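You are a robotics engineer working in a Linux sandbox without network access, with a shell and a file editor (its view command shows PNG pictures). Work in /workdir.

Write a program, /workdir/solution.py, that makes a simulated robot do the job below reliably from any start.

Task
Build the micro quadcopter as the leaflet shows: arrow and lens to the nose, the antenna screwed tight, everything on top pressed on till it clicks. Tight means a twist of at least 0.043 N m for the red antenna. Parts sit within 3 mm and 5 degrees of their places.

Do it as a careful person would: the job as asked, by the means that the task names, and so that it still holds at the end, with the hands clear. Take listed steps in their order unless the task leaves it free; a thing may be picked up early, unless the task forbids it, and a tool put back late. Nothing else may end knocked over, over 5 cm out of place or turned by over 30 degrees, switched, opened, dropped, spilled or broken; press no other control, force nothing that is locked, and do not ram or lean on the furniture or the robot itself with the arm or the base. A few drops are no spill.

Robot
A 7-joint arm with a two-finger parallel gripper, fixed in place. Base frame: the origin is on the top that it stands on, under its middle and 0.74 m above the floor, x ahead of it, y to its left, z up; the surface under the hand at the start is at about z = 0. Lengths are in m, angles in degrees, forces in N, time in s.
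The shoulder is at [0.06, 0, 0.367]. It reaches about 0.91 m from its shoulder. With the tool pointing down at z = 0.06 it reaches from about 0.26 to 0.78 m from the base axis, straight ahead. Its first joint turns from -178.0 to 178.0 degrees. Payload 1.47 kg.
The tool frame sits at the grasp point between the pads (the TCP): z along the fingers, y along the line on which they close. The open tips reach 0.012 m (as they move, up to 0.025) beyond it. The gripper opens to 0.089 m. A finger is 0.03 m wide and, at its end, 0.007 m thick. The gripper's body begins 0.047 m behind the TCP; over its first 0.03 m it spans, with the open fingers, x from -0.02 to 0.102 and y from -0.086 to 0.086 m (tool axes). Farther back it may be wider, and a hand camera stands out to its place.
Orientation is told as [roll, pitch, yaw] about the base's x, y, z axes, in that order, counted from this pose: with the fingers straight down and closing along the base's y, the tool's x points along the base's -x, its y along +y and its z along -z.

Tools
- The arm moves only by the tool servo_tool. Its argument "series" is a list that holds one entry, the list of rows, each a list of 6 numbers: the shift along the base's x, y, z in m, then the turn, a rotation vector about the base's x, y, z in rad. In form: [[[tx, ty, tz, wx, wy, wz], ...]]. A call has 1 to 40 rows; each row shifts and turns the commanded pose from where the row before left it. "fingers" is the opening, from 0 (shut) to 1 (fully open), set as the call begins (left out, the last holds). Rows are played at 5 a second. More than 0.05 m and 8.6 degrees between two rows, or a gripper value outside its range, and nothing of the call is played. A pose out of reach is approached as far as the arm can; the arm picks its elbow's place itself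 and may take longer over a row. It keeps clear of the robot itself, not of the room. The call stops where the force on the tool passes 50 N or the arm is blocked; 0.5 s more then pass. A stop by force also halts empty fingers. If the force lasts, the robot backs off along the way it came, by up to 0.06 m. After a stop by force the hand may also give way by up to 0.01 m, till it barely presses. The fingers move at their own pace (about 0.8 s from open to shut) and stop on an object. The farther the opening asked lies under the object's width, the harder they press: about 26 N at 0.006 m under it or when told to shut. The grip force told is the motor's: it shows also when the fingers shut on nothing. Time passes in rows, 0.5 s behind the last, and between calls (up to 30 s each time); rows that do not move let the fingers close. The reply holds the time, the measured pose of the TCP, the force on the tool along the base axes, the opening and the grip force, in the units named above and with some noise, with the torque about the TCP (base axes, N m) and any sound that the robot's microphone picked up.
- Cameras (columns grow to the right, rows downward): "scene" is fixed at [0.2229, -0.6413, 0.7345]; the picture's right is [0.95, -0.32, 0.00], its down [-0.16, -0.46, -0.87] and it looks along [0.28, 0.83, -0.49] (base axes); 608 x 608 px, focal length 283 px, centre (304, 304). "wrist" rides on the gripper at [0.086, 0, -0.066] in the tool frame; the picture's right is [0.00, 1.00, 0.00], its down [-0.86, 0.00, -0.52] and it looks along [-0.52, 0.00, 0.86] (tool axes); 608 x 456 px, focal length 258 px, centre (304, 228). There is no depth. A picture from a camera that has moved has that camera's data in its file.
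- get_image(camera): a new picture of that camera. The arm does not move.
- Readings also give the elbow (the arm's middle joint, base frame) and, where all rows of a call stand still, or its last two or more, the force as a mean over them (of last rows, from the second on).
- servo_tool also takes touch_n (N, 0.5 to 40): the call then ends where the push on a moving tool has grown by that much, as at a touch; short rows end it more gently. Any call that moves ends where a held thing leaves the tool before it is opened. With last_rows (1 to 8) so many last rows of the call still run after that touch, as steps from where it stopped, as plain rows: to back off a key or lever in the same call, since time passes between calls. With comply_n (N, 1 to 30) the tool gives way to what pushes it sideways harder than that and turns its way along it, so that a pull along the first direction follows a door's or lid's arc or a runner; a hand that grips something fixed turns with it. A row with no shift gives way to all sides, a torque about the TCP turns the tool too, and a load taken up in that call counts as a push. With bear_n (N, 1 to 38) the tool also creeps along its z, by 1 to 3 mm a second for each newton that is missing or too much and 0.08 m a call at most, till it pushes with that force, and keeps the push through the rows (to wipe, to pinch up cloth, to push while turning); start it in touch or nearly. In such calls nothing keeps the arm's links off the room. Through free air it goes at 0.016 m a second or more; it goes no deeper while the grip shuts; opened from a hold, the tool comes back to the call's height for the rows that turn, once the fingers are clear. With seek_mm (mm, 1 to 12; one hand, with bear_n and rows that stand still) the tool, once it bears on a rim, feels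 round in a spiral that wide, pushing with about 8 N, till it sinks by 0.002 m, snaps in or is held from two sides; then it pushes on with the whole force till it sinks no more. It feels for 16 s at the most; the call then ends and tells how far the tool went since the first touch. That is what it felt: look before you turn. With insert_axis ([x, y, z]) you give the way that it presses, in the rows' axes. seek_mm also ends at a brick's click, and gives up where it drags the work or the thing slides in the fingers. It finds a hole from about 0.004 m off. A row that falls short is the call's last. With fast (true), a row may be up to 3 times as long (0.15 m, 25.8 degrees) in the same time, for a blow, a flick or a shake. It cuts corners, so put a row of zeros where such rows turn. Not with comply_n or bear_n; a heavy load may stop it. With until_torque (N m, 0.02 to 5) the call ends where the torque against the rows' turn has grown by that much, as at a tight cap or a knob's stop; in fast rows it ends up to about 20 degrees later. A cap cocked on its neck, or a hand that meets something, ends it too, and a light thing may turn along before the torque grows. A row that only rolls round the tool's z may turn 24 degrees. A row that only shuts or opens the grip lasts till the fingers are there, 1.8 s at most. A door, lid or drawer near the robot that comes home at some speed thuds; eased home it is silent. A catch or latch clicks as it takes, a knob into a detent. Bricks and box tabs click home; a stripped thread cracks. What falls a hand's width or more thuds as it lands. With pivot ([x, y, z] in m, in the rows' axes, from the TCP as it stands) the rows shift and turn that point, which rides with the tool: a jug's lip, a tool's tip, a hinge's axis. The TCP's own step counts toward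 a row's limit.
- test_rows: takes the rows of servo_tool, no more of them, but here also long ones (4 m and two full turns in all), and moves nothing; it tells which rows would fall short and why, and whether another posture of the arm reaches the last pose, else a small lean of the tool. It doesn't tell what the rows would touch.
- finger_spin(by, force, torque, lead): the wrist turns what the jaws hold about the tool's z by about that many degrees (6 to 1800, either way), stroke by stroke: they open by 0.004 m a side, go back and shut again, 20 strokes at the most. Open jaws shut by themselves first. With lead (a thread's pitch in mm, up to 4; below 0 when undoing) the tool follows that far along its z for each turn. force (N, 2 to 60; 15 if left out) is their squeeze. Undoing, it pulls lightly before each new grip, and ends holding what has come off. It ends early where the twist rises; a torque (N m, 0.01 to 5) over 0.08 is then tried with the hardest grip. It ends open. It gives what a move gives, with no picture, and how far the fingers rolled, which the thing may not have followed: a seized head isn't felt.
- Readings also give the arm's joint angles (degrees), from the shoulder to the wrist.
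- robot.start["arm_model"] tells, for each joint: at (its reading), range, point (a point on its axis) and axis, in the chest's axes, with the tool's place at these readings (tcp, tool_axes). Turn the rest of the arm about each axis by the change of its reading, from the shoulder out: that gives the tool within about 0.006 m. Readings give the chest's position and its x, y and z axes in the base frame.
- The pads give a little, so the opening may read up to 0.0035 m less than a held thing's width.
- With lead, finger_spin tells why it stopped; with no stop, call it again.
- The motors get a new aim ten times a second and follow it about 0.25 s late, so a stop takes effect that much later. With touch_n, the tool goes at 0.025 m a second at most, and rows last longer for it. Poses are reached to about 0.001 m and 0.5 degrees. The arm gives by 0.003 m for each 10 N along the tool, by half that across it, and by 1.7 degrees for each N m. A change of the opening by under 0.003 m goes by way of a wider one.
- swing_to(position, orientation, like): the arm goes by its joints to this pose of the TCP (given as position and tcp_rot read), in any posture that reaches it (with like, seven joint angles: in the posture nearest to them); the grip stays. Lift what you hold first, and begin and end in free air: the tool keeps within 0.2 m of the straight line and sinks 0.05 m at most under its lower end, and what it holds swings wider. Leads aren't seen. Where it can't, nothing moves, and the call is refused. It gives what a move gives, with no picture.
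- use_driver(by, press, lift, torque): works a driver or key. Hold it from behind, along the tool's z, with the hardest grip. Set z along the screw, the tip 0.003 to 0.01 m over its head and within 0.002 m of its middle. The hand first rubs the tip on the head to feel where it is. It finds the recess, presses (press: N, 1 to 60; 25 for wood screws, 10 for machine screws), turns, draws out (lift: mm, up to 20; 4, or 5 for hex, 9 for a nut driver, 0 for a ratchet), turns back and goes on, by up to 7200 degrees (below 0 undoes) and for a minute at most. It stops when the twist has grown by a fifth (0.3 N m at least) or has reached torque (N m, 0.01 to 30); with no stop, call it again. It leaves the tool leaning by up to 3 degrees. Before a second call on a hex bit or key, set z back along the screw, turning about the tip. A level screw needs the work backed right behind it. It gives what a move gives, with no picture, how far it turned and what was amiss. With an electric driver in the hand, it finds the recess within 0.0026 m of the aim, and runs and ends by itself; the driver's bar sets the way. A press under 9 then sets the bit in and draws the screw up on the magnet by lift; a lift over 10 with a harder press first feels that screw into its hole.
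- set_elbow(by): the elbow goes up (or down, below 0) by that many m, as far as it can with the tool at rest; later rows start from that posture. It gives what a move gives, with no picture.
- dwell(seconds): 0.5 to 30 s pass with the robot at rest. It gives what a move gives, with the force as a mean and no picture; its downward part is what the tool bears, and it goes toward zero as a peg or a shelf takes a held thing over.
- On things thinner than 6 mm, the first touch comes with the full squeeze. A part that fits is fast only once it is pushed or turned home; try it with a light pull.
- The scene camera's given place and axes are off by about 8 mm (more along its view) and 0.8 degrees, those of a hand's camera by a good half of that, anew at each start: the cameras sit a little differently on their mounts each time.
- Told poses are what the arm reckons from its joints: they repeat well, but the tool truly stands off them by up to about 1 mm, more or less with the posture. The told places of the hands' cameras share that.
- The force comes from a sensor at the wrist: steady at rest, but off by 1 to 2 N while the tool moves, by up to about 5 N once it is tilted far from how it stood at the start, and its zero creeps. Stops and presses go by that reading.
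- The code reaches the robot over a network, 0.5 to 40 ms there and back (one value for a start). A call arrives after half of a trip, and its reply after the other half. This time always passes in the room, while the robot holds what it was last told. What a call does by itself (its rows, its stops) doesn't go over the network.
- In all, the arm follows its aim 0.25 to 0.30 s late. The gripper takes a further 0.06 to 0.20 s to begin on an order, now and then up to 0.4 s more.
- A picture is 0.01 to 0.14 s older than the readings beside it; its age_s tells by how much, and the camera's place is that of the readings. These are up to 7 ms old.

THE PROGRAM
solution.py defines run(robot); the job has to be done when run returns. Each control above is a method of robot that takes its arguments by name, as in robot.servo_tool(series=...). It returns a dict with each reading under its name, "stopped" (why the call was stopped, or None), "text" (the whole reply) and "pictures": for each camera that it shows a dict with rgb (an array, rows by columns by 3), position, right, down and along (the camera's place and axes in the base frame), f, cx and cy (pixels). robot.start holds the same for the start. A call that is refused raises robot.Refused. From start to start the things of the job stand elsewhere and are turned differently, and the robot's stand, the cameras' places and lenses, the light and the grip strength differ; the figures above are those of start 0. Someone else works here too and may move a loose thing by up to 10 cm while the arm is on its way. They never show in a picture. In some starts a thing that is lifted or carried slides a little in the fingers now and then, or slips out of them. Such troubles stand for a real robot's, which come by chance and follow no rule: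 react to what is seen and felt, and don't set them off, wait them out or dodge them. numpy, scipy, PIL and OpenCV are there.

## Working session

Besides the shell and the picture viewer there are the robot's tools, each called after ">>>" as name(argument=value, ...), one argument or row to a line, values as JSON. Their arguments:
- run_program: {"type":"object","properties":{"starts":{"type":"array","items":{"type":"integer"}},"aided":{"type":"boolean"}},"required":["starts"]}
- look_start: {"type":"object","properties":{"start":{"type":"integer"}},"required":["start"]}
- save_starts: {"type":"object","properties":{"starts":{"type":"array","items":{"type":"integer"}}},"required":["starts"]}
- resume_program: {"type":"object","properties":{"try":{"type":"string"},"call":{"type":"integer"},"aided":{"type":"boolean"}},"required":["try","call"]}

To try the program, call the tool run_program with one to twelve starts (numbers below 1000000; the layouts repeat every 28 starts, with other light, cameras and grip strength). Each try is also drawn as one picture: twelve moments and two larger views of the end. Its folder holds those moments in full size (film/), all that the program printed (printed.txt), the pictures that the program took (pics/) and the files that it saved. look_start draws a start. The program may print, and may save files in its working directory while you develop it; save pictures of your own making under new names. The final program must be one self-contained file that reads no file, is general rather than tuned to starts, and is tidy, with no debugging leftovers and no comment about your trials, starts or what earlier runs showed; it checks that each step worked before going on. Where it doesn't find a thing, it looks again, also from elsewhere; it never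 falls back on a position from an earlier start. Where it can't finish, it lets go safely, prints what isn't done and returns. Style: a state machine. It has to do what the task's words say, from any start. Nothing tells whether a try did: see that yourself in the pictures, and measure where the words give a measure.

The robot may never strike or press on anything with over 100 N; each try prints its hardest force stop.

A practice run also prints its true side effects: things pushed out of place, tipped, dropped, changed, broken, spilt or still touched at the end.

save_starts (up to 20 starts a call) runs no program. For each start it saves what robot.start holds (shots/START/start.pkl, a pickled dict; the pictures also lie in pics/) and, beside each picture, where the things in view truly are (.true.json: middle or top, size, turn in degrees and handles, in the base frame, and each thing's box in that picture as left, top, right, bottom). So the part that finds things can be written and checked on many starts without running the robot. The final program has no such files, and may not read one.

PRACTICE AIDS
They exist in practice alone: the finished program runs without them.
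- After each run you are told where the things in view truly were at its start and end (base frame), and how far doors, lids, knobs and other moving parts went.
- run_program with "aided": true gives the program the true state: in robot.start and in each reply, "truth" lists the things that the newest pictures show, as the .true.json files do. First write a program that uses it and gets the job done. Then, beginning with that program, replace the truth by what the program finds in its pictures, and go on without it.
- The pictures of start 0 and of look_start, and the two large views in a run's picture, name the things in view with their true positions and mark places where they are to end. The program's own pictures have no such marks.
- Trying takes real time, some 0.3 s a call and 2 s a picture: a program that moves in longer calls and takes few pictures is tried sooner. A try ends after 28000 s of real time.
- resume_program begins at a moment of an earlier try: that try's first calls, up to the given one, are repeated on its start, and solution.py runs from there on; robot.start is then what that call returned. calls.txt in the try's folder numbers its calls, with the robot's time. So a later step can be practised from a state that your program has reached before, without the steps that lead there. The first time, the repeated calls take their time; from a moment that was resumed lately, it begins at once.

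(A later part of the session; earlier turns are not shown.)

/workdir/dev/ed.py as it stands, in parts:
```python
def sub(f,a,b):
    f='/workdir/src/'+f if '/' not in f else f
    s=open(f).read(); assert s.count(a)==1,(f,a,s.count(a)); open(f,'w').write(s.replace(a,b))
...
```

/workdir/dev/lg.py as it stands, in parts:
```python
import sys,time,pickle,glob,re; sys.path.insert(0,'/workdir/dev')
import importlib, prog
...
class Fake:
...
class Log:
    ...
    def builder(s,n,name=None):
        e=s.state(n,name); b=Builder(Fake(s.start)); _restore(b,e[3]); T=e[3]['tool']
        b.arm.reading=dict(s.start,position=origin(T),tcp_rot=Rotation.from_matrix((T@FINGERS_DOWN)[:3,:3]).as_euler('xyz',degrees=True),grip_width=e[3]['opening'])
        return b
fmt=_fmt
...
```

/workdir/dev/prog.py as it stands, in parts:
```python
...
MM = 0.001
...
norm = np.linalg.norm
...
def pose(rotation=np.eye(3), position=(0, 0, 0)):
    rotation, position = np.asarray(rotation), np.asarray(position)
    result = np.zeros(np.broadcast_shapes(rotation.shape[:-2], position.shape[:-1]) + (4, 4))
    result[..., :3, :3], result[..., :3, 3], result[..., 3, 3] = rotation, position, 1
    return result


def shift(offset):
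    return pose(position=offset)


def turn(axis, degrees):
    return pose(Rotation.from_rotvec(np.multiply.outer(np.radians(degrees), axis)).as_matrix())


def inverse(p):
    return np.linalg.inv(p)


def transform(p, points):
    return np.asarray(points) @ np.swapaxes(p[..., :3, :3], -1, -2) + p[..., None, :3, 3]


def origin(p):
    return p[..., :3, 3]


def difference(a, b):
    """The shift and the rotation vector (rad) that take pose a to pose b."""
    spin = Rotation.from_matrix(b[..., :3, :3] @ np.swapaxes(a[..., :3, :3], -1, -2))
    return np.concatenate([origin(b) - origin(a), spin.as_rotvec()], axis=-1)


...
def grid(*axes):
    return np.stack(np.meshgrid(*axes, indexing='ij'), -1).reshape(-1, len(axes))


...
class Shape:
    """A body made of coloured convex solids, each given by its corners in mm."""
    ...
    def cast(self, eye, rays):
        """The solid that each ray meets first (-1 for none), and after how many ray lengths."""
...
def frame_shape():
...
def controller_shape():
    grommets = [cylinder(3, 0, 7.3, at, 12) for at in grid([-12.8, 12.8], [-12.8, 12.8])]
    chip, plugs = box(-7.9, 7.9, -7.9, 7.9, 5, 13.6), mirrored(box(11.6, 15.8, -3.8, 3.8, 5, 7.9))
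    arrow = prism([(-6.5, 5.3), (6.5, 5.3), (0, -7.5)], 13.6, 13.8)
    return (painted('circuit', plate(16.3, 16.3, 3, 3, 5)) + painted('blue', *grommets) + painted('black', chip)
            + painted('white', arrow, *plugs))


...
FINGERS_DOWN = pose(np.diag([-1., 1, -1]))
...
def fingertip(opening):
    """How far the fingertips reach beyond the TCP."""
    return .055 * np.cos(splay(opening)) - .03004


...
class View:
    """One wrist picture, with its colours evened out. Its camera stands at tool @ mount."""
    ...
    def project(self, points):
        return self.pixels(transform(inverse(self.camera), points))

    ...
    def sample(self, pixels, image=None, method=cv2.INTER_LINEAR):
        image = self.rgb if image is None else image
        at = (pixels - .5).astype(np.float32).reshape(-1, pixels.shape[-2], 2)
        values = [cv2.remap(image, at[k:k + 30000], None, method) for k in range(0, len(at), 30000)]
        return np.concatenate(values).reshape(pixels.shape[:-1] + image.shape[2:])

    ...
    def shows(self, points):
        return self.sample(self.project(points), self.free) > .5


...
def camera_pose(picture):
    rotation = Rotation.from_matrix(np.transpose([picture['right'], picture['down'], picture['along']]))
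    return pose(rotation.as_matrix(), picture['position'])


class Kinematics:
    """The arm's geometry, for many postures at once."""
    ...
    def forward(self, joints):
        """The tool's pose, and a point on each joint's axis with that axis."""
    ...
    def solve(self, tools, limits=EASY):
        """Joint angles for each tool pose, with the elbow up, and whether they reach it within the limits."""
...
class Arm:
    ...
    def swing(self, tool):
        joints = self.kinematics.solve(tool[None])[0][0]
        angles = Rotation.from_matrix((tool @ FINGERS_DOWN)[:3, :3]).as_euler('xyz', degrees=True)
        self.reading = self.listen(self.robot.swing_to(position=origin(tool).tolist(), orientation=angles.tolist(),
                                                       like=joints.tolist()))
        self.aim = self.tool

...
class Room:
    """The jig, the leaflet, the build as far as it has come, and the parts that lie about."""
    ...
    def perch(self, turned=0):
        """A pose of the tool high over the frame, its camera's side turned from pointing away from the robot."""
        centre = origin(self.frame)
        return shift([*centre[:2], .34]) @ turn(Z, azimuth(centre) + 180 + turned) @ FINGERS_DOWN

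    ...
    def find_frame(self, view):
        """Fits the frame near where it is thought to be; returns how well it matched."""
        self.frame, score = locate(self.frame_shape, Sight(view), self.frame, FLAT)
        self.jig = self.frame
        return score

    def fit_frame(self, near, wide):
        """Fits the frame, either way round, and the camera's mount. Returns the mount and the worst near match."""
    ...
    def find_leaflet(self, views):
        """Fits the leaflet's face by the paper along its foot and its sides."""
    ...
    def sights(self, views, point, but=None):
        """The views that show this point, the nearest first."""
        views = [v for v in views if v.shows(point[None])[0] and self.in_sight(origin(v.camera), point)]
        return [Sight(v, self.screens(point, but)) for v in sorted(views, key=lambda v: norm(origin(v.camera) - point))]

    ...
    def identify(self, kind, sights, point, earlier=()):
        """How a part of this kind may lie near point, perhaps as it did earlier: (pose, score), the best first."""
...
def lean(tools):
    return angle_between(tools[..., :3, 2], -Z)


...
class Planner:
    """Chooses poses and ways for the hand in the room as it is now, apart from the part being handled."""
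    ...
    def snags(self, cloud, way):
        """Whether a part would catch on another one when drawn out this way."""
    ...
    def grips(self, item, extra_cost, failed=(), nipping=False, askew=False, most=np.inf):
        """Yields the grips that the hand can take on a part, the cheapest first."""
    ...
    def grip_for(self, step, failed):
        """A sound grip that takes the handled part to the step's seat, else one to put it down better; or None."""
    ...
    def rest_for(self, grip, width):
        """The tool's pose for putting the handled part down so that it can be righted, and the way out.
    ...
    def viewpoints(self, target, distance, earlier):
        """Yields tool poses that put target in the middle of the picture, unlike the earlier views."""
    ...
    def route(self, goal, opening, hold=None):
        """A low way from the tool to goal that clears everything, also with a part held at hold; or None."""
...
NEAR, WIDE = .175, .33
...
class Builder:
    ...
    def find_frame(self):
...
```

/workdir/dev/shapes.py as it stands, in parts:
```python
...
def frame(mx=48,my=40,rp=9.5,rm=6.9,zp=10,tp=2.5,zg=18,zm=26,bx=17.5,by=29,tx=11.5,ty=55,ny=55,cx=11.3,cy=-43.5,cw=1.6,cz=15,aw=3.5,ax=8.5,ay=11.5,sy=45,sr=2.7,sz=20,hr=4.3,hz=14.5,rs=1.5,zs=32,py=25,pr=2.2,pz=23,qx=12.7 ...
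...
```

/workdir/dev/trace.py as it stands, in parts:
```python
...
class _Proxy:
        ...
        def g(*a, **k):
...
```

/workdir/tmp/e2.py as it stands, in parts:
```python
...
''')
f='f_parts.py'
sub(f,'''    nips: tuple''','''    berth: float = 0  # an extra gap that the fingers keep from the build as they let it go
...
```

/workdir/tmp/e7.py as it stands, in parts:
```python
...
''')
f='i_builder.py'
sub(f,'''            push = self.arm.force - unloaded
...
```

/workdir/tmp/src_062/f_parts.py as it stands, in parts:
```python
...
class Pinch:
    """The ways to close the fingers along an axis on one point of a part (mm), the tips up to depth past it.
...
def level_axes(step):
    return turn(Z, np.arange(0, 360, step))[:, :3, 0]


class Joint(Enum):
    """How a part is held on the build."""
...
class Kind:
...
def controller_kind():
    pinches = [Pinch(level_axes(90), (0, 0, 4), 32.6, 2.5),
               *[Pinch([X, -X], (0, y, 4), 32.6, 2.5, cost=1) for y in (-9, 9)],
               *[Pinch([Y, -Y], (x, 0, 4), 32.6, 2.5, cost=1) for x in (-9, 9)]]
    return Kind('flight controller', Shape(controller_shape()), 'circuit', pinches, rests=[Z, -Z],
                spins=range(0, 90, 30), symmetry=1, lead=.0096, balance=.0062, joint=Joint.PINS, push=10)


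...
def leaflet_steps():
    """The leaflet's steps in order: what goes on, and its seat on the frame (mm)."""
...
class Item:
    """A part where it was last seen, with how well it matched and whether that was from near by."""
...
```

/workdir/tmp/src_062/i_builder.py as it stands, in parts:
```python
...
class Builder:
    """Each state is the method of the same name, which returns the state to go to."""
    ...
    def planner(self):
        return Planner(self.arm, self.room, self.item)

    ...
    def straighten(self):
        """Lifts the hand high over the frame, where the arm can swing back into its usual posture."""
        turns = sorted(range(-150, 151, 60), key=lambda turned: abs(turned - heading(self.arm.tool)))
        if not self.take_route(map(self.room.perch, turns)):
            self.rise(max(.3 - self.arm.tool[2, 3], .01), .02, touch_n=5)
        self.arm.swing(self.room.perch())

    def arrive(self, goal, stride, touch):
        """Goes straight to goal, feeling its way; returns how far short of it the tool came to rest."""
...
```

View /workdir/tmp/m.png

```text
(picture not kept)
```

```bash
cd /workdir && sed -n 1,182p src/h_planner.py; sed -n 212,275p src/h_planner.py
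```

```text
# ----------------------------------------------------------------------------------------- planner

SHOULDER = np.array([.06, 0, .367])
MOST_LEAN, MOST_SLANT, STANDOFF, RELEASE = 72, 42, .04, .007
SOUND_GRIP = 6.5   # the most that a grip may cost in which a part is fitted
DETOURS = [(0, 0, 0, 0), (.025, 0, 0, 0), (.05, 0, 0, 0), (.05, 0, .5, .5), (.08, 0, 0, 0), (.08, 0, .7, .7),
           (.08, 0, 0, .8), (.05, .4, 0, 0), (.12, 0, 0, 0), (.12, 0, 1, 1), (.12, .5, 1, 1), (.12, .5, 0, 1),
           (.2, .5, 1, 1), (.2, .5, 0, 1), (.3, .8, 1, 1)]
SKEWS = [turn(axis, degrees) for axis in (X, Z) for degrees in (20, -20)]


class Setback(Exception):
    """Something went wrong that a fresh try may put right."""


def azimuth(points):
    return np.degrees(np.arctan2(points[..., 1], points[..., 0] - SHOULDER[0]))


def lean(tools):
    return angle_between(tools[..., :3, 2], -Z)


def yaw(tools):
    twist = tools @ FINGERS_DOWN
    return np.degrees(np.arctan2(twist[..., 1, 0] - twist[..., 0, 1], twist[..., 0, 0] + twist[..., 1, 1]))


def heading(tools):
    """How far the camera's side of the hand is turned from pointing away from the robot."""
    return (yaw(tools) - azimuth(origin(tools))) % 360 - 180


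def strain(tools):
    return .6 * (lean(tools) / 40) ** 2 + .4 * (heading(tools) / 110) ** 2


def blend(a, b, shares, uprightness):
    """Attitudes between those of two tool poses, which never turn the wrist through its stop."""
    ends = np.array([a, b])
    yaws = heading(ends) + 180 + azimuth(origin(ends))
    leans = Rotation.from_matrix((ends @ FINGERS_DOWN @ turn(Z, -yaws))[:, :3, :3]).as_rotvec()
    weights = np.c_[1 - shares, shares]
    leaning = Rotation.from_rotvec((1 - uprightness[:, None]) * weights @ leans)
    return pose(leaning.as_matrix()) @ turn(Z, weights @ yaws) @ FINGERS_DOWN


def slant_cost(kind, grips, _width):
    """For each grip, the cost of holding the hand aslant while the part is upright."""
    slant = lean(grips)
    return np.where(slant < (1 if kind.joint is Joint.THREAD else MOST_SLANT), (slant / 30) ** 2, np.inf)


def tipping_cost(_kind, grips, _width):
    """For each grip, the cost of tipping a ring until it faces downward."""
    return 8 * ramp(lean(grips), 60, 20)


def overhang(corners, ledge):
    """How much lower the ground is under each corner of the hand, with its body held out beyond a ledge."""
    return ledge * (corners[:, 2] < -.04)


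def ways_down(kind, grips, width, most_tilt=180, slack=0, ledge=0.):
    """For each grip, the best way to put the part down: its cost, the tool's direction that is then up, and
    the part's direction that is up once it lies.

    Where the hand keeps a part from lying flat, it is let go on an edge from which it falls the right way.
    A slack of 1 widens the limits by as much as a part may sit differently in the fingers than was planned.
    """
    corners, outline = kind.shape.corners[ConvexHull(kind.shape.corners).vertices], hand(width)[0].corners
    tips = np.arange(0, 75, 5)
    costs, ups, rests = np.full(len(grips), np.inf), np.zeros((len(grips), 3)), np.zeros((len(grips), 3))
    for rest, sense in product([r for r in kind.rests if angle_between(r, Z) <= most_tilt], (1, -1)):
        flat = rest @ grips[:, :3, :3]
        k = np.nonzero(abs(flat[:, 1]) < .45)[0]
        up = flat[k] @ turn(Y, sense * tips)[:, :3, :3]
        own_up = np.einsum('nij,tnj->tni', grips[k, :3, :3], up)
        lowest = (own_up @ corners.T).min(-1)
        rising = np.diff(kind.balance * own_up[..., 2] - lowest, axis=0, append=-np.inf) > 0
        falls_right = np.logical_and.accumulate(rising) | (tips == 0)[:, None]
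        underside = (up @ outline.T + overhang(outline, ledge)).min(-1)
        room = underside + (own_up * origin(grips[k])).sum(-1) - lowest
        leaning = angle_between(-up, Z)
        cost = angle_between(rest, Z) / 12 + tips[:, None] / 20 + (leaning / 50) ** 2 + 4 * ramp(-room, -.001, .015)
        short_of_balance = 5 * falls_right.sum(0) - tips[:, None]
        cost += 2 * ramp(short_of_balance, 15, 5) * (tips > 0)[:, None]
        excess = np.maximum((leaning - MOST_LEAN) / 5, (-room - (0 if kind.joint is Joint.THREAD else .015)) / .005)
        cost = np.where(falls_right & (excess < slack), cost + 2 * (excess > 0), np.inf)
        best = cost.argmin(0), np.arange(len(k))
        better = cost[best] < costs[k]
        costs[k[better]], ups[k[better]], rests[k[better]] = cost[best][better], up[best][better], rest
    return costs, ups, rests


def moving_cost(kind, grips, width):
    """For each grip, the cost of putting the part down elsewhere, if need be just as it hangs."""
    return np.minimum(ways_down(kind, grips, width)[0], 20)


@dataclass
class Grip:
    tool: np.ndarray      # in the part's frame, as the fingers begin to close
    held: np.ndarray      # the same, if they turn the part square
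    width: float
    opening: float
    way: np.ndarray       # from the grip to where the open hand waits
    lift: np.ndarray      # from the grip to where the part is free
    direct: bool = False  # whether the part can go to its seat in this grip

    @property
    def askew(self):
        return apart(self.tool, self.held)[1] > 1


class Planner:
    """Chooses poses and ways for the hand in the room as it is now, apart from the part being handled."""

    def __init__(self, arm, room, handled=None):
        self.arm, self.room, self.handled = arm, room, handled
        self.obstacles = room.obstacles(but=handled)
        self.tree = KDTree(self.obstacles[:, :3])

    def reachable(self, tools, passing=False):
        """Whether the arm takes each pose with ease and with room for its wrist and forearm.

        In passing it may come nearer to its stops, and is left to keep clear of its own stand.
        """
        joints, easy = self.arm.kinematics.solve(tools, Kinematics.PASSING if passing else Kinematics.EASY)
        easy &= abs(joints[:, 6] + heading(tools)) < 150
        _, points, axes = self.arm.kinematics.forward(joints)
        elbow, wrist, flange = points[:, 3], points[:, 5], points[:, 6]
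        balls = np.stack([wrist + .03 * axes[:, 5], wrist - .03 * axes[:, 5], flange, flange - .07 * axes[:, 6],
                          .75 * wrist + .25 * elbow, (wrist + elbow) / 2], 1)
        gaps = [self.room.ground(balls), (self.room.backdrop if passing else self.room.furniture)(balls),
                self.tree.query(balls, distance_upper_bound=.06)[0]]
        return easy & (np.min(gaps, (0, 2)) > .054)

    @staticmethod
    def misses(shape, at, obstacles, margin):
        local = transform(inverse(at), obstacles[:, :3])
        near = ((local > shape.corners.min(0) - .015) & (local < shape.corners.max(0) + .015)).all(1)
        return not near.any() or (shape.distance(local[near]) - obstacles[near, 3]).min() > margin

    def clear(self, tool, opening, margin=0.):
        shape, points = hand(opening)
        return (self.room.clearance(transform(tool, points)).min() > margin + .7 * MM
                and self.misses(shape, tool, self.obstacles, margin))

    def snags(self, cloud, way):
        """Whether a part would catch on another one when drawn out this way."""
        eye, covered = cloud.mean(0) + unit(way), np.zeros(len(cloud), bool)
        for shape, at in self.room.bodies(but=self.handled):
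            points = transform(inverse(at), [eye, *cloud])
            if norm(points - shape.middle, axis=1).min() < shape.radius + .02:
                covered |= shape.cast(points[0], points[1:] - points[0])[1] < .997
        return covered.mean() > .04

    def way_up(self, tool, width, part, way_in):
        """A short straight way by which the closed hand can draw a part out, or None."""
        for way in (way_in, STANDOFF * Z):
            if not self.snags(part.cloud, way) and all(self.clear(shift(s * way) @ tool, width) for s in (.2, .5, 1)):
                return way
        return None

    def way_out(self, tool, opening, part, spare=-np.inf):
        """A short straight way by which the open hand can come to a part or leave it, or None.

        The hand keeps at least the gap spare from the part, and comes no nearer to it than it is at tool.
        """
        closing, cloud = tool[:3, 1], part.cloud
        gap = hand(opening)[0].distance(transform(inverse(tool), cloud)).min() - .3 * MM
        up, own = unit(Z - closing[2] * closing), np.c_[cloud, np.full(len(cloud), np.clip(gap, spare, MM))]
        for way in STANDOFF * np.array([up, -tool[:3, 2], *turn(closing, [35, -35])[:, :3, :3] @ up]):
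            poses = shift(np.outer([0, .2, .5, 1], way)) @ tool
            if (all(self.clear(p, opening) and self.misses(hand(opening)[0], p, own, 0) for p in poses)
                    and self.room.furniture(cloud + way).min() > 2 * MM):
                return way
        return None

    def grips(self, item, extra_cost, failed=(), nipping=False, askew=False, most=np.inf):
        """Yields the grips that the hand can take on a part, the cheapest first."""
        options = []
        for pinch, skew in product(item.kind.nips if nipping else item.kind.pinches, SKEWS if askew else [pose()]):
            tips = shift(fingertip(pinch.width) * Z)
            grips = pinch.tools @ tips @ skew @ inverse(tips)
            tools = item.pose @ grips
            k = np.nonzero(lean(tools) < MOST_LEAN)[0]
            k = k[self.room.clearance(transform(tools[k], hand(pinch.width)[0].corners)).min(1) > .7 * MM]
            costs = pinch.costs[k] + strain(tools[k]) + extra_cost(item.kind, pinch.tools[k], pinch.width)
            for other in failed if len(k) else []:
                away, turned = apart(other, tools[k])
                costs += 1.5 * ramp(turned, 45, 5) * (away < .03)
            options += [(cost, grips[i], pinch.tools[i], pinch) for cost, i in zip(costs, k) if cost < most]
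        options.sort(key=lambda option: option[0])
        for first in range(0, len(options), 200):
            batch = [option[1:] for option in options[first:first + 200]]
            reachable = self.reachable(item.pose @ np.array([grip for grip, *_ in batch]))
            yield from filter(None, (self.worked_out(item, *option) for option in compress(batch, reachable)))

    def righting_grips(self, item, failed=()):
        """Yields the grips in which a part can be put down upright, or at least nearer to that."""
        most_tilt = max(angle_between(item.pose[:3, 2], Z) - 45, 0)
        return self.grips(item, lambda *grips: ways_down(*grips, most_tilt)[0], failed)

    def grip_for(self, step, failed):
        """A sound grip that takes the handled part to the step's seat, else one to put it down better; or None."""
        item = self.handled
        for grip in islice(self.grips(item, slant_cost, failed, most=SOUND_GRIP), 150) if step else ():
            if self.seat_for(step, grip.tool, grip.width):
                return replace(grip, direct=True)
        moving = [self.grips(item, moving_cost, failed, nipping, askew) for askew, nipping in product((0, 1), (0, 1))]
        best = self.grips(item, tipping_cost, failed) if self.room.contents(item) else self.righting_grips(item, failed)
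        return next(chain(best, *moving), None)

    def free_spots(self):
        """Open places on the board or in front of it, at an easy reach and off its edges, the best first."""
        local = np.vstack([grid(np.arange(-.24, .25, .02), np.arange(-.1, .07, .02), [0]),
                           grid(np.arange(-.3, .31, .02), [-.185], [0])])
        local = local[abs(local[:, :2]).max(1) > .11]
        spots = transform(self.room.jig, local)
        spots[:, 2] = self.room.ground_height(spots)
        space = np.minimum(self.tree.query(spots)[0], self.room.furniture(spots + .07 * Z) - .03)
        reach = norm((spots - SHOULDER)[:, :2], axis=1)
        inset = (BOARD_HALF - abs(local[:, :2])).min(1)
        merit = np.minimum(space, .085) - .15 * np.maximum(abs(reach - .5) - .06, 0) + .02 * ramp(inset, .02, .08)
        order = np.argsort(-merit)
        return spots[order][space[order] > .04]

    def rests(self, grip, width, ledge):
        """Yields tool poses for putting the handled part down in the open, the way out, and how it then lies."""
        kind = self.handled.kind
        (cost,), (up,), (rest,) = ways_down(kind, grip[None], width, slack=1, ledge=ledge)
        attitude = align(up, Z) if cost < np.inf else FINGERS_DOWN
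        part = attitude @ inverse(grip)
        hands = np.vstack([hand(opening)[0].corners for opening in (width, width + 2 * RELEASE)])
        heights = transform(attitude, hands)[:, 2] + overhang(hands, ledge) - MM
        lowest = min(transform(part, kind.shape.corners)[:, 2].min(), heights.min())
        centred = shift([*-origin(part @ shift(kind.shape.middle))[:2], -lowest]) @ attitude
        lying = (align(part[:3, :3] @ rest, Z) if cost < np.inf else pose()) @ pose(part[:3, :3])
        lying = lying @ shift(-kind.shape.middle)
        lying = shift(-transform(lying, kind.shape.corners)[:, 2].min() * Z) @ lying
        for spot in self.free_spots()[:40]:
            places = shift(spot) @ turn(Z, np.arange(0, 360, 20))
```

```bash
cd /workdir && export OMP_NUM_THREADS=1 OPENBLAS_NUM_THREADS=1 && python - <<'E'
import sys; sys.path.insert(0,'/workdir/dev')
from ed import *
sub('f_parts.py',"""    return Kind('flight controller', Shape(controller_shape()), 'circuit', pinches, rests=[Z, -Z],
                spins=range(0, 90, 30), symmetry=1, lead=.0096, balance=.0062, joint=Joint.PINS, push=10)
""","""    by_chip = Pinch(level_axes(90), (0, 0, 11.2), 15.8, 2, spare=.5)
    return Kind('flight controller', Shape(controller_shape()), 'circuit', pinches, rests=[Z, -Z], nips=(by_chip,),
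                spins=range(0, 90, 30), symmetry=1, lead=.0096, balance=.0062, joint=Joint.PINS, push=10)
""")
sub('i_builder.py','''"""Lifts the hand high over the frame, where the arm can swing back into its usual posture."""''',
 '''"""Lifts the hand high over the frame, and swings the arm back into its usual posture if there is a way."""''')
sub('i_builder.py',"""        self.arm.swing(self.room.perch())

    def arrive""","""        for turned, height in product((0, *turns[:3]), (0, .08)):
            with suppress(self.robot.Refused):
                self.arm.swing(shift(height * Z) @ self.room.perch(turned))
                break

    def arrive""")
E
./build.sh; cat > tmp/t1.py <<'E'
import sys; sys.path.insert(0,'/workdir/dev')
from lg import *
L=Log('059_start148'); b=Builder(Fake(L.start)); arm=b.arm
arm.objection=lambda p:None
room=b.room=Room(shift((.499,.173,.026))@turn(Z,-135))
kind=leaflet_steps()[0].kind
for dx,dy,dz,yw in [(0,0,0,-60),(1,0,-.5,-62),(-1,1,.5,-58),(0,-1,0,-60)]:
    item=Item(kind,shift((.534+dx*MM,.165+dy*MM,.0371+dz*MM))@turn(Z,yw)); room.loose=[item]; b.item=item
    t=time.time(); P=b.planner(); g=P.grip_for(leaflet_steps()[0],[])
    print(round(time.time()-t,1),g and (g.direct,g.width,g.opening,lean(item.pose@g.tool),(origin(g.tool@shift(fingertip(g.width)*Z))*1e3).round(1),g.way,g.lift))
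    if g:
        tool,way=P.rest_for(g.tool,g.width); print('  rest',fmt(tool@inverse(g.tool)),lean(tool))
E
cat > tmp/t2.py <<'E'
import sys; sys.path.insert(0,'/workdir/dev')
from lg import *
from scipy.optimize import least_squares
L=Log('059_start148'); K=Kinematics(L.start); room=Room(shift((.375,.28,.026)))
for h in (-90,90):
  T=room.perch(h); q=K.solve(T[None])[0][0]
  for j3 in range(0,-181,-15):
    def f(x): return difference(K.forward(np.insert(x,2,j3)[None])[0][0],T)*(1,1,1,.3,.3,.3)
    q=np.insert(least_squares(f,np.delete(q,2)).x,2,j3)
    if j3%30: continue
    out=[]
    for turned,height in product((0,h),(0,.08)):
        G=shift(height*Z)@room.perch(turned); qg=K.solve(G[None])[0][0]
        P=origin(K.forward(np.linspace(q,qg,20))[0]); line=np.linspace(origin(T),origin(G),20)
        out.append((round(.34-P[:,2].min(),3),round(norm(P-line,axis=1).max(),3)))
    print(h,q.round(),np.array(out).ravel())
E
(python tmp/t2.py > tmp/t2.txt 2>&1 & timeout 60 python tmp/t1.py; wait; cat tmp/t2.txt)
```

```text
1.0 (True, 0.032600000000000004, 0.048600000000000004, np.float64(0.0), array([-0. , 10. ,  1.5]), array([0.  , 0.  , 0.04]), array([0.  , 0.  , 0.04]))
  rest (569.7,328.6,18.0) tilt 0.0 yaw -63.7 0.0
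0.6 (True, 0.032600000000000004, 0.048600000000000004, np.float64(0.0), array([-0.,  6.,  2.]), array([0.  , 0.  , 0.04]), array([0.  , 0.  , 0.04]))
  rest (569.7,328.6,18.0) tilt 0.0 yaw -63.7 0.0
0.8 (True, 0.032600000000000004, 0.048600000000000004, np.float64(0.0), array([-0. , 10. ,  1.5]), array([0.  , 0.  , 0.04]), array([0.  , 0.  , 0.04]))
  rest (569.7,328.6,18.0) tilt 0.0 yaw -63.7 0.0
0.7 (True, 0.032600000000000004, 0.048600000000000004, np.float64(0.0), array([-0. , 10. ,  1.5]), array([0.  , 0.  , 0.04]), array([0.  , 0.  , 0.04]))
  rest (569.7,328.6,18.0) tilt 0.0 yaw -63.7 0.0
-90 [ 42. -10.   0. 125.   0.  64.  90.] [ 0.  0. -0.  0. -0.  0. -0.  0.]
-90 [ 74. -11. -30. 125.  -6.  65.  95.] [-0.  0. -0.  0. -0.  0. -0.  0.]
-90 [108. -21. -60. 124. -19.  67. 106.] [-0.    0.03 -0.    0.03 -0.    0.03 -0.    0.03]
-90 [132.  -0. -90. 115.  -0.  70.  90.] [0.02 0.03 0.01 0.03 0.02 0.03 0.01 0.03]
-90 [ 155.   21. -120.  124.   19.   67.   74.] [0.09 0.09 0.06 0.09 0.09 0.09 0.06 0.09]
-90 [ 190.   11. -150.  125.    6.   65.   85.] [0.07 0.07 0.04 0.08 0.07 0.07 0.04 0.08]
-90 [ 222.   10. -180.  125.   -0.   64.   90.] [0.07 0.07 0.04 0.08 0.07 0.07 0.04 0.08]
90 [ 42. -10.   0. 125.  -0.  64. -90.] [-0.  0. -0.  0. -0.  0. -0.  0.]
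90 [ 74. -11. -30. 125.  -6.  65. -85.] [-0.  0. -0.  0. -0.  0. -0.  0.]
90 [108. -21. -60. 124. -19.  67. -74.] [-0.    0.03 -0.    0.03 -0.    0.03 -0.    0.03]
90 [132.  -0. -90. 115.  -0.  70. -90.] [0.02 0.03 0.01 0.03 0.02 0.03 0.01 0.03]
90 [ 155.   21. -120.  124.   19.   68. -106.] [0.09 0.09 0.06 0.09 0.09 0.09 0.06 0.09]
90 [ 190.   11. -150.  125.    6.   65.  -95.] [0.07 0.07 0.04 0.08 0.07 0.07 0.04 0.08]
90 [ 222.   10. -180.  125.   -0.   64.  -90.] [0.07 0.07 0.04 0.08 0.07 0.07 0.04 0.08]
```

```bash
cd /workdir && export OMP_NUM_THREADS=1 OPENBLAS_NUM_THREADS=1 && sed -i 's/for turned,height in product((0,h),(0,.08)):/for turned,height in product((0,),(0,.1,.2,.25)):/; s/out.append((round(.34-P/out.append((K.solve(G[None])[1][0],round(.34-P/; s/for h in (-90,90):/for h in (90,):/; s/if j3%30: continue/if j3>-90: continue/' tmp/t2.py && cat > tmp/t3.py <<'E'
import sys; sys.path.insert(0,'/workdir/dev')
from lg import *
import json
L=Log('059_start148'); b=Builder(Fake(L.start)); arm=b.arm; told=L.states[3][3]['told']
arm.objection=lambda p:None
def load(f):
    j={k:np.array(v) for k,v in json.load(open(f[:-4]+'.json')).items()}; j['rgb']=np.array(Image.open(f).convert('RGB')); return j
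fs=sorted(glob.glob('/workdir/runs/062_start171/pics/*_wrist.png'))[1:]
room=b.room=Room(shift((.499,.173,.026))@turn(Z,-135))
def mk(f,mount,gains=1):
    p=load(f); return View(p,camera_pose(p)@inverse(told),.0889,mount,gains)
v=mk(fs[0],told); points = transform(room.frame, grid(np.linspace(-.25, .25, 40), np.linspace(-.11, .11, 20), [-.008]))
rgb = v.sample(v.project(points))[v.shows(points)] + 1
gains = np.array([.85, 1, 1]) / np.median(rgb / rgb[:, 1:2], axis=0)
V=[mk(f,told,gains) for f in fs[1:10]]
room.find_frame(V[0]); mount,score=room.fit_frame(V[6:9],V[:6]); room.find_leaflet(V[:6]); print(fmt(room.frame),score,fmt(room.leaflet))
kind=leaflet_steps()[0].kind
for views in ([mk(f,mount,gains) for f in fs[-3:-1]],[mk(f,mount,gains) for f in fs[-5:-3]]):
    c=np.array([.534,.165,.043]); room.loose=[]
    fits=room.identify(kind,room.sights(views,c),c); print([(fmt(p),round(s,2)) for p,s in fits[:2]])
    item=Item(kind,fits[0][0]); room.loose=[item]; b.item=item
    P=b.planner(); t=time.time(); g=P.grip_for(leaflet_steps()[0],[])
    print(round(time.time()-t,1),'snags',P.snags(item.cloud,.04*Z),g and (g.direct,g.width,g.opening,lean(item.pose@g.tool),(origin(g.tool@shift(fingertip(g.width)*Z))*1e3).round(1),g.way,g.lift))
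    cloud=item.cloud; eye=cloud.mean(0)+Z
    pts=transform(inverse(room.frame),[eye,*cloud]); cov=room.frame_shape.cast(pts[0],pts[1:]-pts[0])[1]<.997; print('covered',cov.mean())
E
(python tmp/t2.py > tmp/t2.txt 2>&1 & timeout 90 python tmp/t3.py; wait; cat tmp/t2.txt); sed -n 30,75p runs/062_start171/calls.txt | tr '\n' ';'
```

```text
(498.1,174.3,26.0) tilt 0.0 yaw -135.0 0.5874546962209412 (678.4,-31.5,-0.0) tilt 0.0 yaw -135.6
[('(533.6,165.1,36.7) tilt 7.0 yaw -60.0', np.float64(0.67)), ('(533.5,165.2,36.6) tilt 7.1 yaw 120.0', np.float64(0.6))]
18.1 snags False (False, 0.0158, 0.0318, np.float64(6.99170045171758), array([-0. ,  6. ,  9.2]), array([-0.  ,  0.  ,  0.04]), array([-0.  ,  0.  ,  0.04]))
covered 0.0
[('(533.4,165.2,36.2) tilt 7.3 yaw -59.5', np.float64(0.68)), ('(533.5,165.2,36.1) tilt 6.8 yaw 120.6', np.float64(0.58))]
16.9 snags False (False, 0.0158, 0.0318, np.float64(7.287517939268531), array([-0. ,  6. ,  9.2]), array([-0.  ,  0.  ,  0.04]), array([-0.  ,  0.  ,  0.04]))
covered 0.0
90 [132.  -0. -90. 115.  -0.  70. -90.] [1.   0.02 0.03 1.   0.01 0.03 1.   0.01 0.04 1.   0.01 0.04]
90 [ 132.   35. -105.  119.   35.   76. -118.] [1.   0.11 0.12 1.   0.08 0.12 1.   0.05 0.12 1.   0.03 0.12]
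90 [ 155.   21. -120.  124.   19.   68. -106.] [1.   0.09 0.09 1.   0.05 0.09 1.   0.02 0.09 1.   0.01 0.09]
90 [ 173.   14. -135.  125.   11.   65.  -99.] [ 1.    0.08  0.08  1.    0.04  0.08  1.    0.01  0.08  1.   -0.    0.07]
90 [ 190.   11. -150.  125.    6.   65.  -95.] [ 1.    0.07  0.07  1.    0.04  0.08  1.    0.    0.07  1.   -0.    0.06]
90 [ 206.   10. -165.  125.    3.   65.  -92.] [ 1.    0.07  0.07  1.    0.04  0.08  1.   -0.    0.07  1.   -0.    0.06]
90 [ 222.   10. -180.  125.   -0.   64.  -90.] [ 1.    0.07  0.07  1.    0.03  0.08  1.   -0.    0.07  1.   -0.    0.06]
30 59.5 s servo_tool;31 59.5 s get_image;32 59.8 s test_rows;33 63.9 s servo_tool;34 63.9 s get_image;35 66.9 s servo_tool;36 67.0 s test_rows;37 70.5 s servo_tool;38 70.5 s get_image;39 70.7 s test_rows;40 73.1 s servo_tool;41 74.2 s servo_tool;42 75.6 s servo_tool;43 75.6 s get_image;44 76.1 s test_rows;45 79.9 s servo_tool;46 81.7 s servo_tool;47 81.8 s test_rows;48 84.6 s servo_tool;49 84.6 s get_image;50 84.7 s test_rows;51 88.9 s servo_tool;52 88.9 s get_image;53 90.2 s test_rows;54 92.5 s servo_tool;55 92.5 s get_image;56 92.7 s test_rows;57 96.8 s servo_tool;58 96.8 s get_image;59 98.2 s test_rows;60 100.8 s servo_tool;61 100.8 s get_image;62 100.9 s test_rows;63 105.1 s servo_tool;64 105.1 s get_image;65 135.1 s test_rows;66 137.7 s servo_tool;67 137.7 s get_image;68 137.8 s test_rows;69 142.0 s servo_tool;70 142.0 s get_image;71 172.0 s test_rows;72 174.6 s servo_tool;73 174.6 s get_image;74 174.8 s test_rows;75 178.9 s servo_tool;
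```

```bash
cd /workdir && export OMP_NUM_THREADS=1 OPENBLAS_NUM_THREADS=1 && python - <<'E'
import sys; sys.path.insert(0,'/workdir/dev')
from ed import *
sub('i_builder.py',"""        for turned, height in product((0, *turns[:3]), (0, .08)):
            with suppress(self.robot.Refused):
                self.arm.swing(shift(height * Z) @ self.room.perch(turned))
                break
""","""        for height in (0, .1, .25):   # the hand dips in a wide swing, unless it rises meanwhile
            with suppress(self.robot.Refused):
                self.arm.swing(shift(height * Z) @ self.room.perch())
                break
""")
E
./build.sh && cp dev/prog.py solution.py && cp solution.py tmp/prog_063.py && cp -r src tmp/src_063 && awk 'length>120' solution.py | wc -l && diff tmp/prog_062.py solution.py; cat > tmp/t4.py <<'E'
import sys; sys.path.insert(0,'/workdir/dev')
from lg import *
L=Log('059_start148'); b=L.builder(60); arm=b.arm; room=b.room; arm.objection=lambda p:None
T=shift(.25*Z)@room.perch()
arm.reading=dict(arm.reading,position=origin(T),tcp_rot=Rotation.from_matrix((T@FINGERS_DOWN)[:3,:3]).as_euler('xyz',degrees=True)); arm.aim=arm.tool
b.item=None; P=b.planner()
for it in room.loose[:5]:
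    g=next(iter(P.viewpoints(it.centre,NEAR,()))); w=P.route(g,.0889,None); print(it.kind.name,w and len(w))
kind=leaflet_steps()[0].kind; item=Item(kind,room.frame@shift((-.019,.03,.0111))); P=Planner(arm,room,item)
g=next(P.grips(item,moving_cost,nipping=True)); tool,way=P.rest_for(g.tool,g.width); print('rest',fmt(tool@inverse(g.tool)),lean(tool))
E
timeout 60 python tmp/t4.py
```

```text
0
1012c1012,1013
<     return Kind('flight controller', Shape(controller_shape()), 'circuit', pinches, rests=[Z, -Z],
---
>     by_chip = Pinch(level_axes(90), (0, 0, 11.2), 15.8, 2, spare=.5)
>     return Kind('flight controller', Shape(controller_shape()), 'circuit', pinches, rests=[Z, -Z], nips=(by_chip,),
1971c1972
<         """Lifts the hand high over the frame, where the arm can swing back into its usual posture."""
---
>         """Lifts the hand high over the frame, and swings the arm back into its usual posture if there is a way."""
1975c1976,1979
<         self.arm.swing(self.room.perch())
---
>         for height in (0, .1, .25):   # the hand dips in a wide swing, unless it rises meanwhile
>             with suppress(self.robot.Refused):
>                 self.arm.swing(shift(height * Z) @ self.room.perch())
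>                 break
flight controller 21
camera 24
cover 20
battery 22
antenna 35
rest (534.3,-195.4,18.0) tilt 0.0 yaw -20.0 19.999999999999975
```

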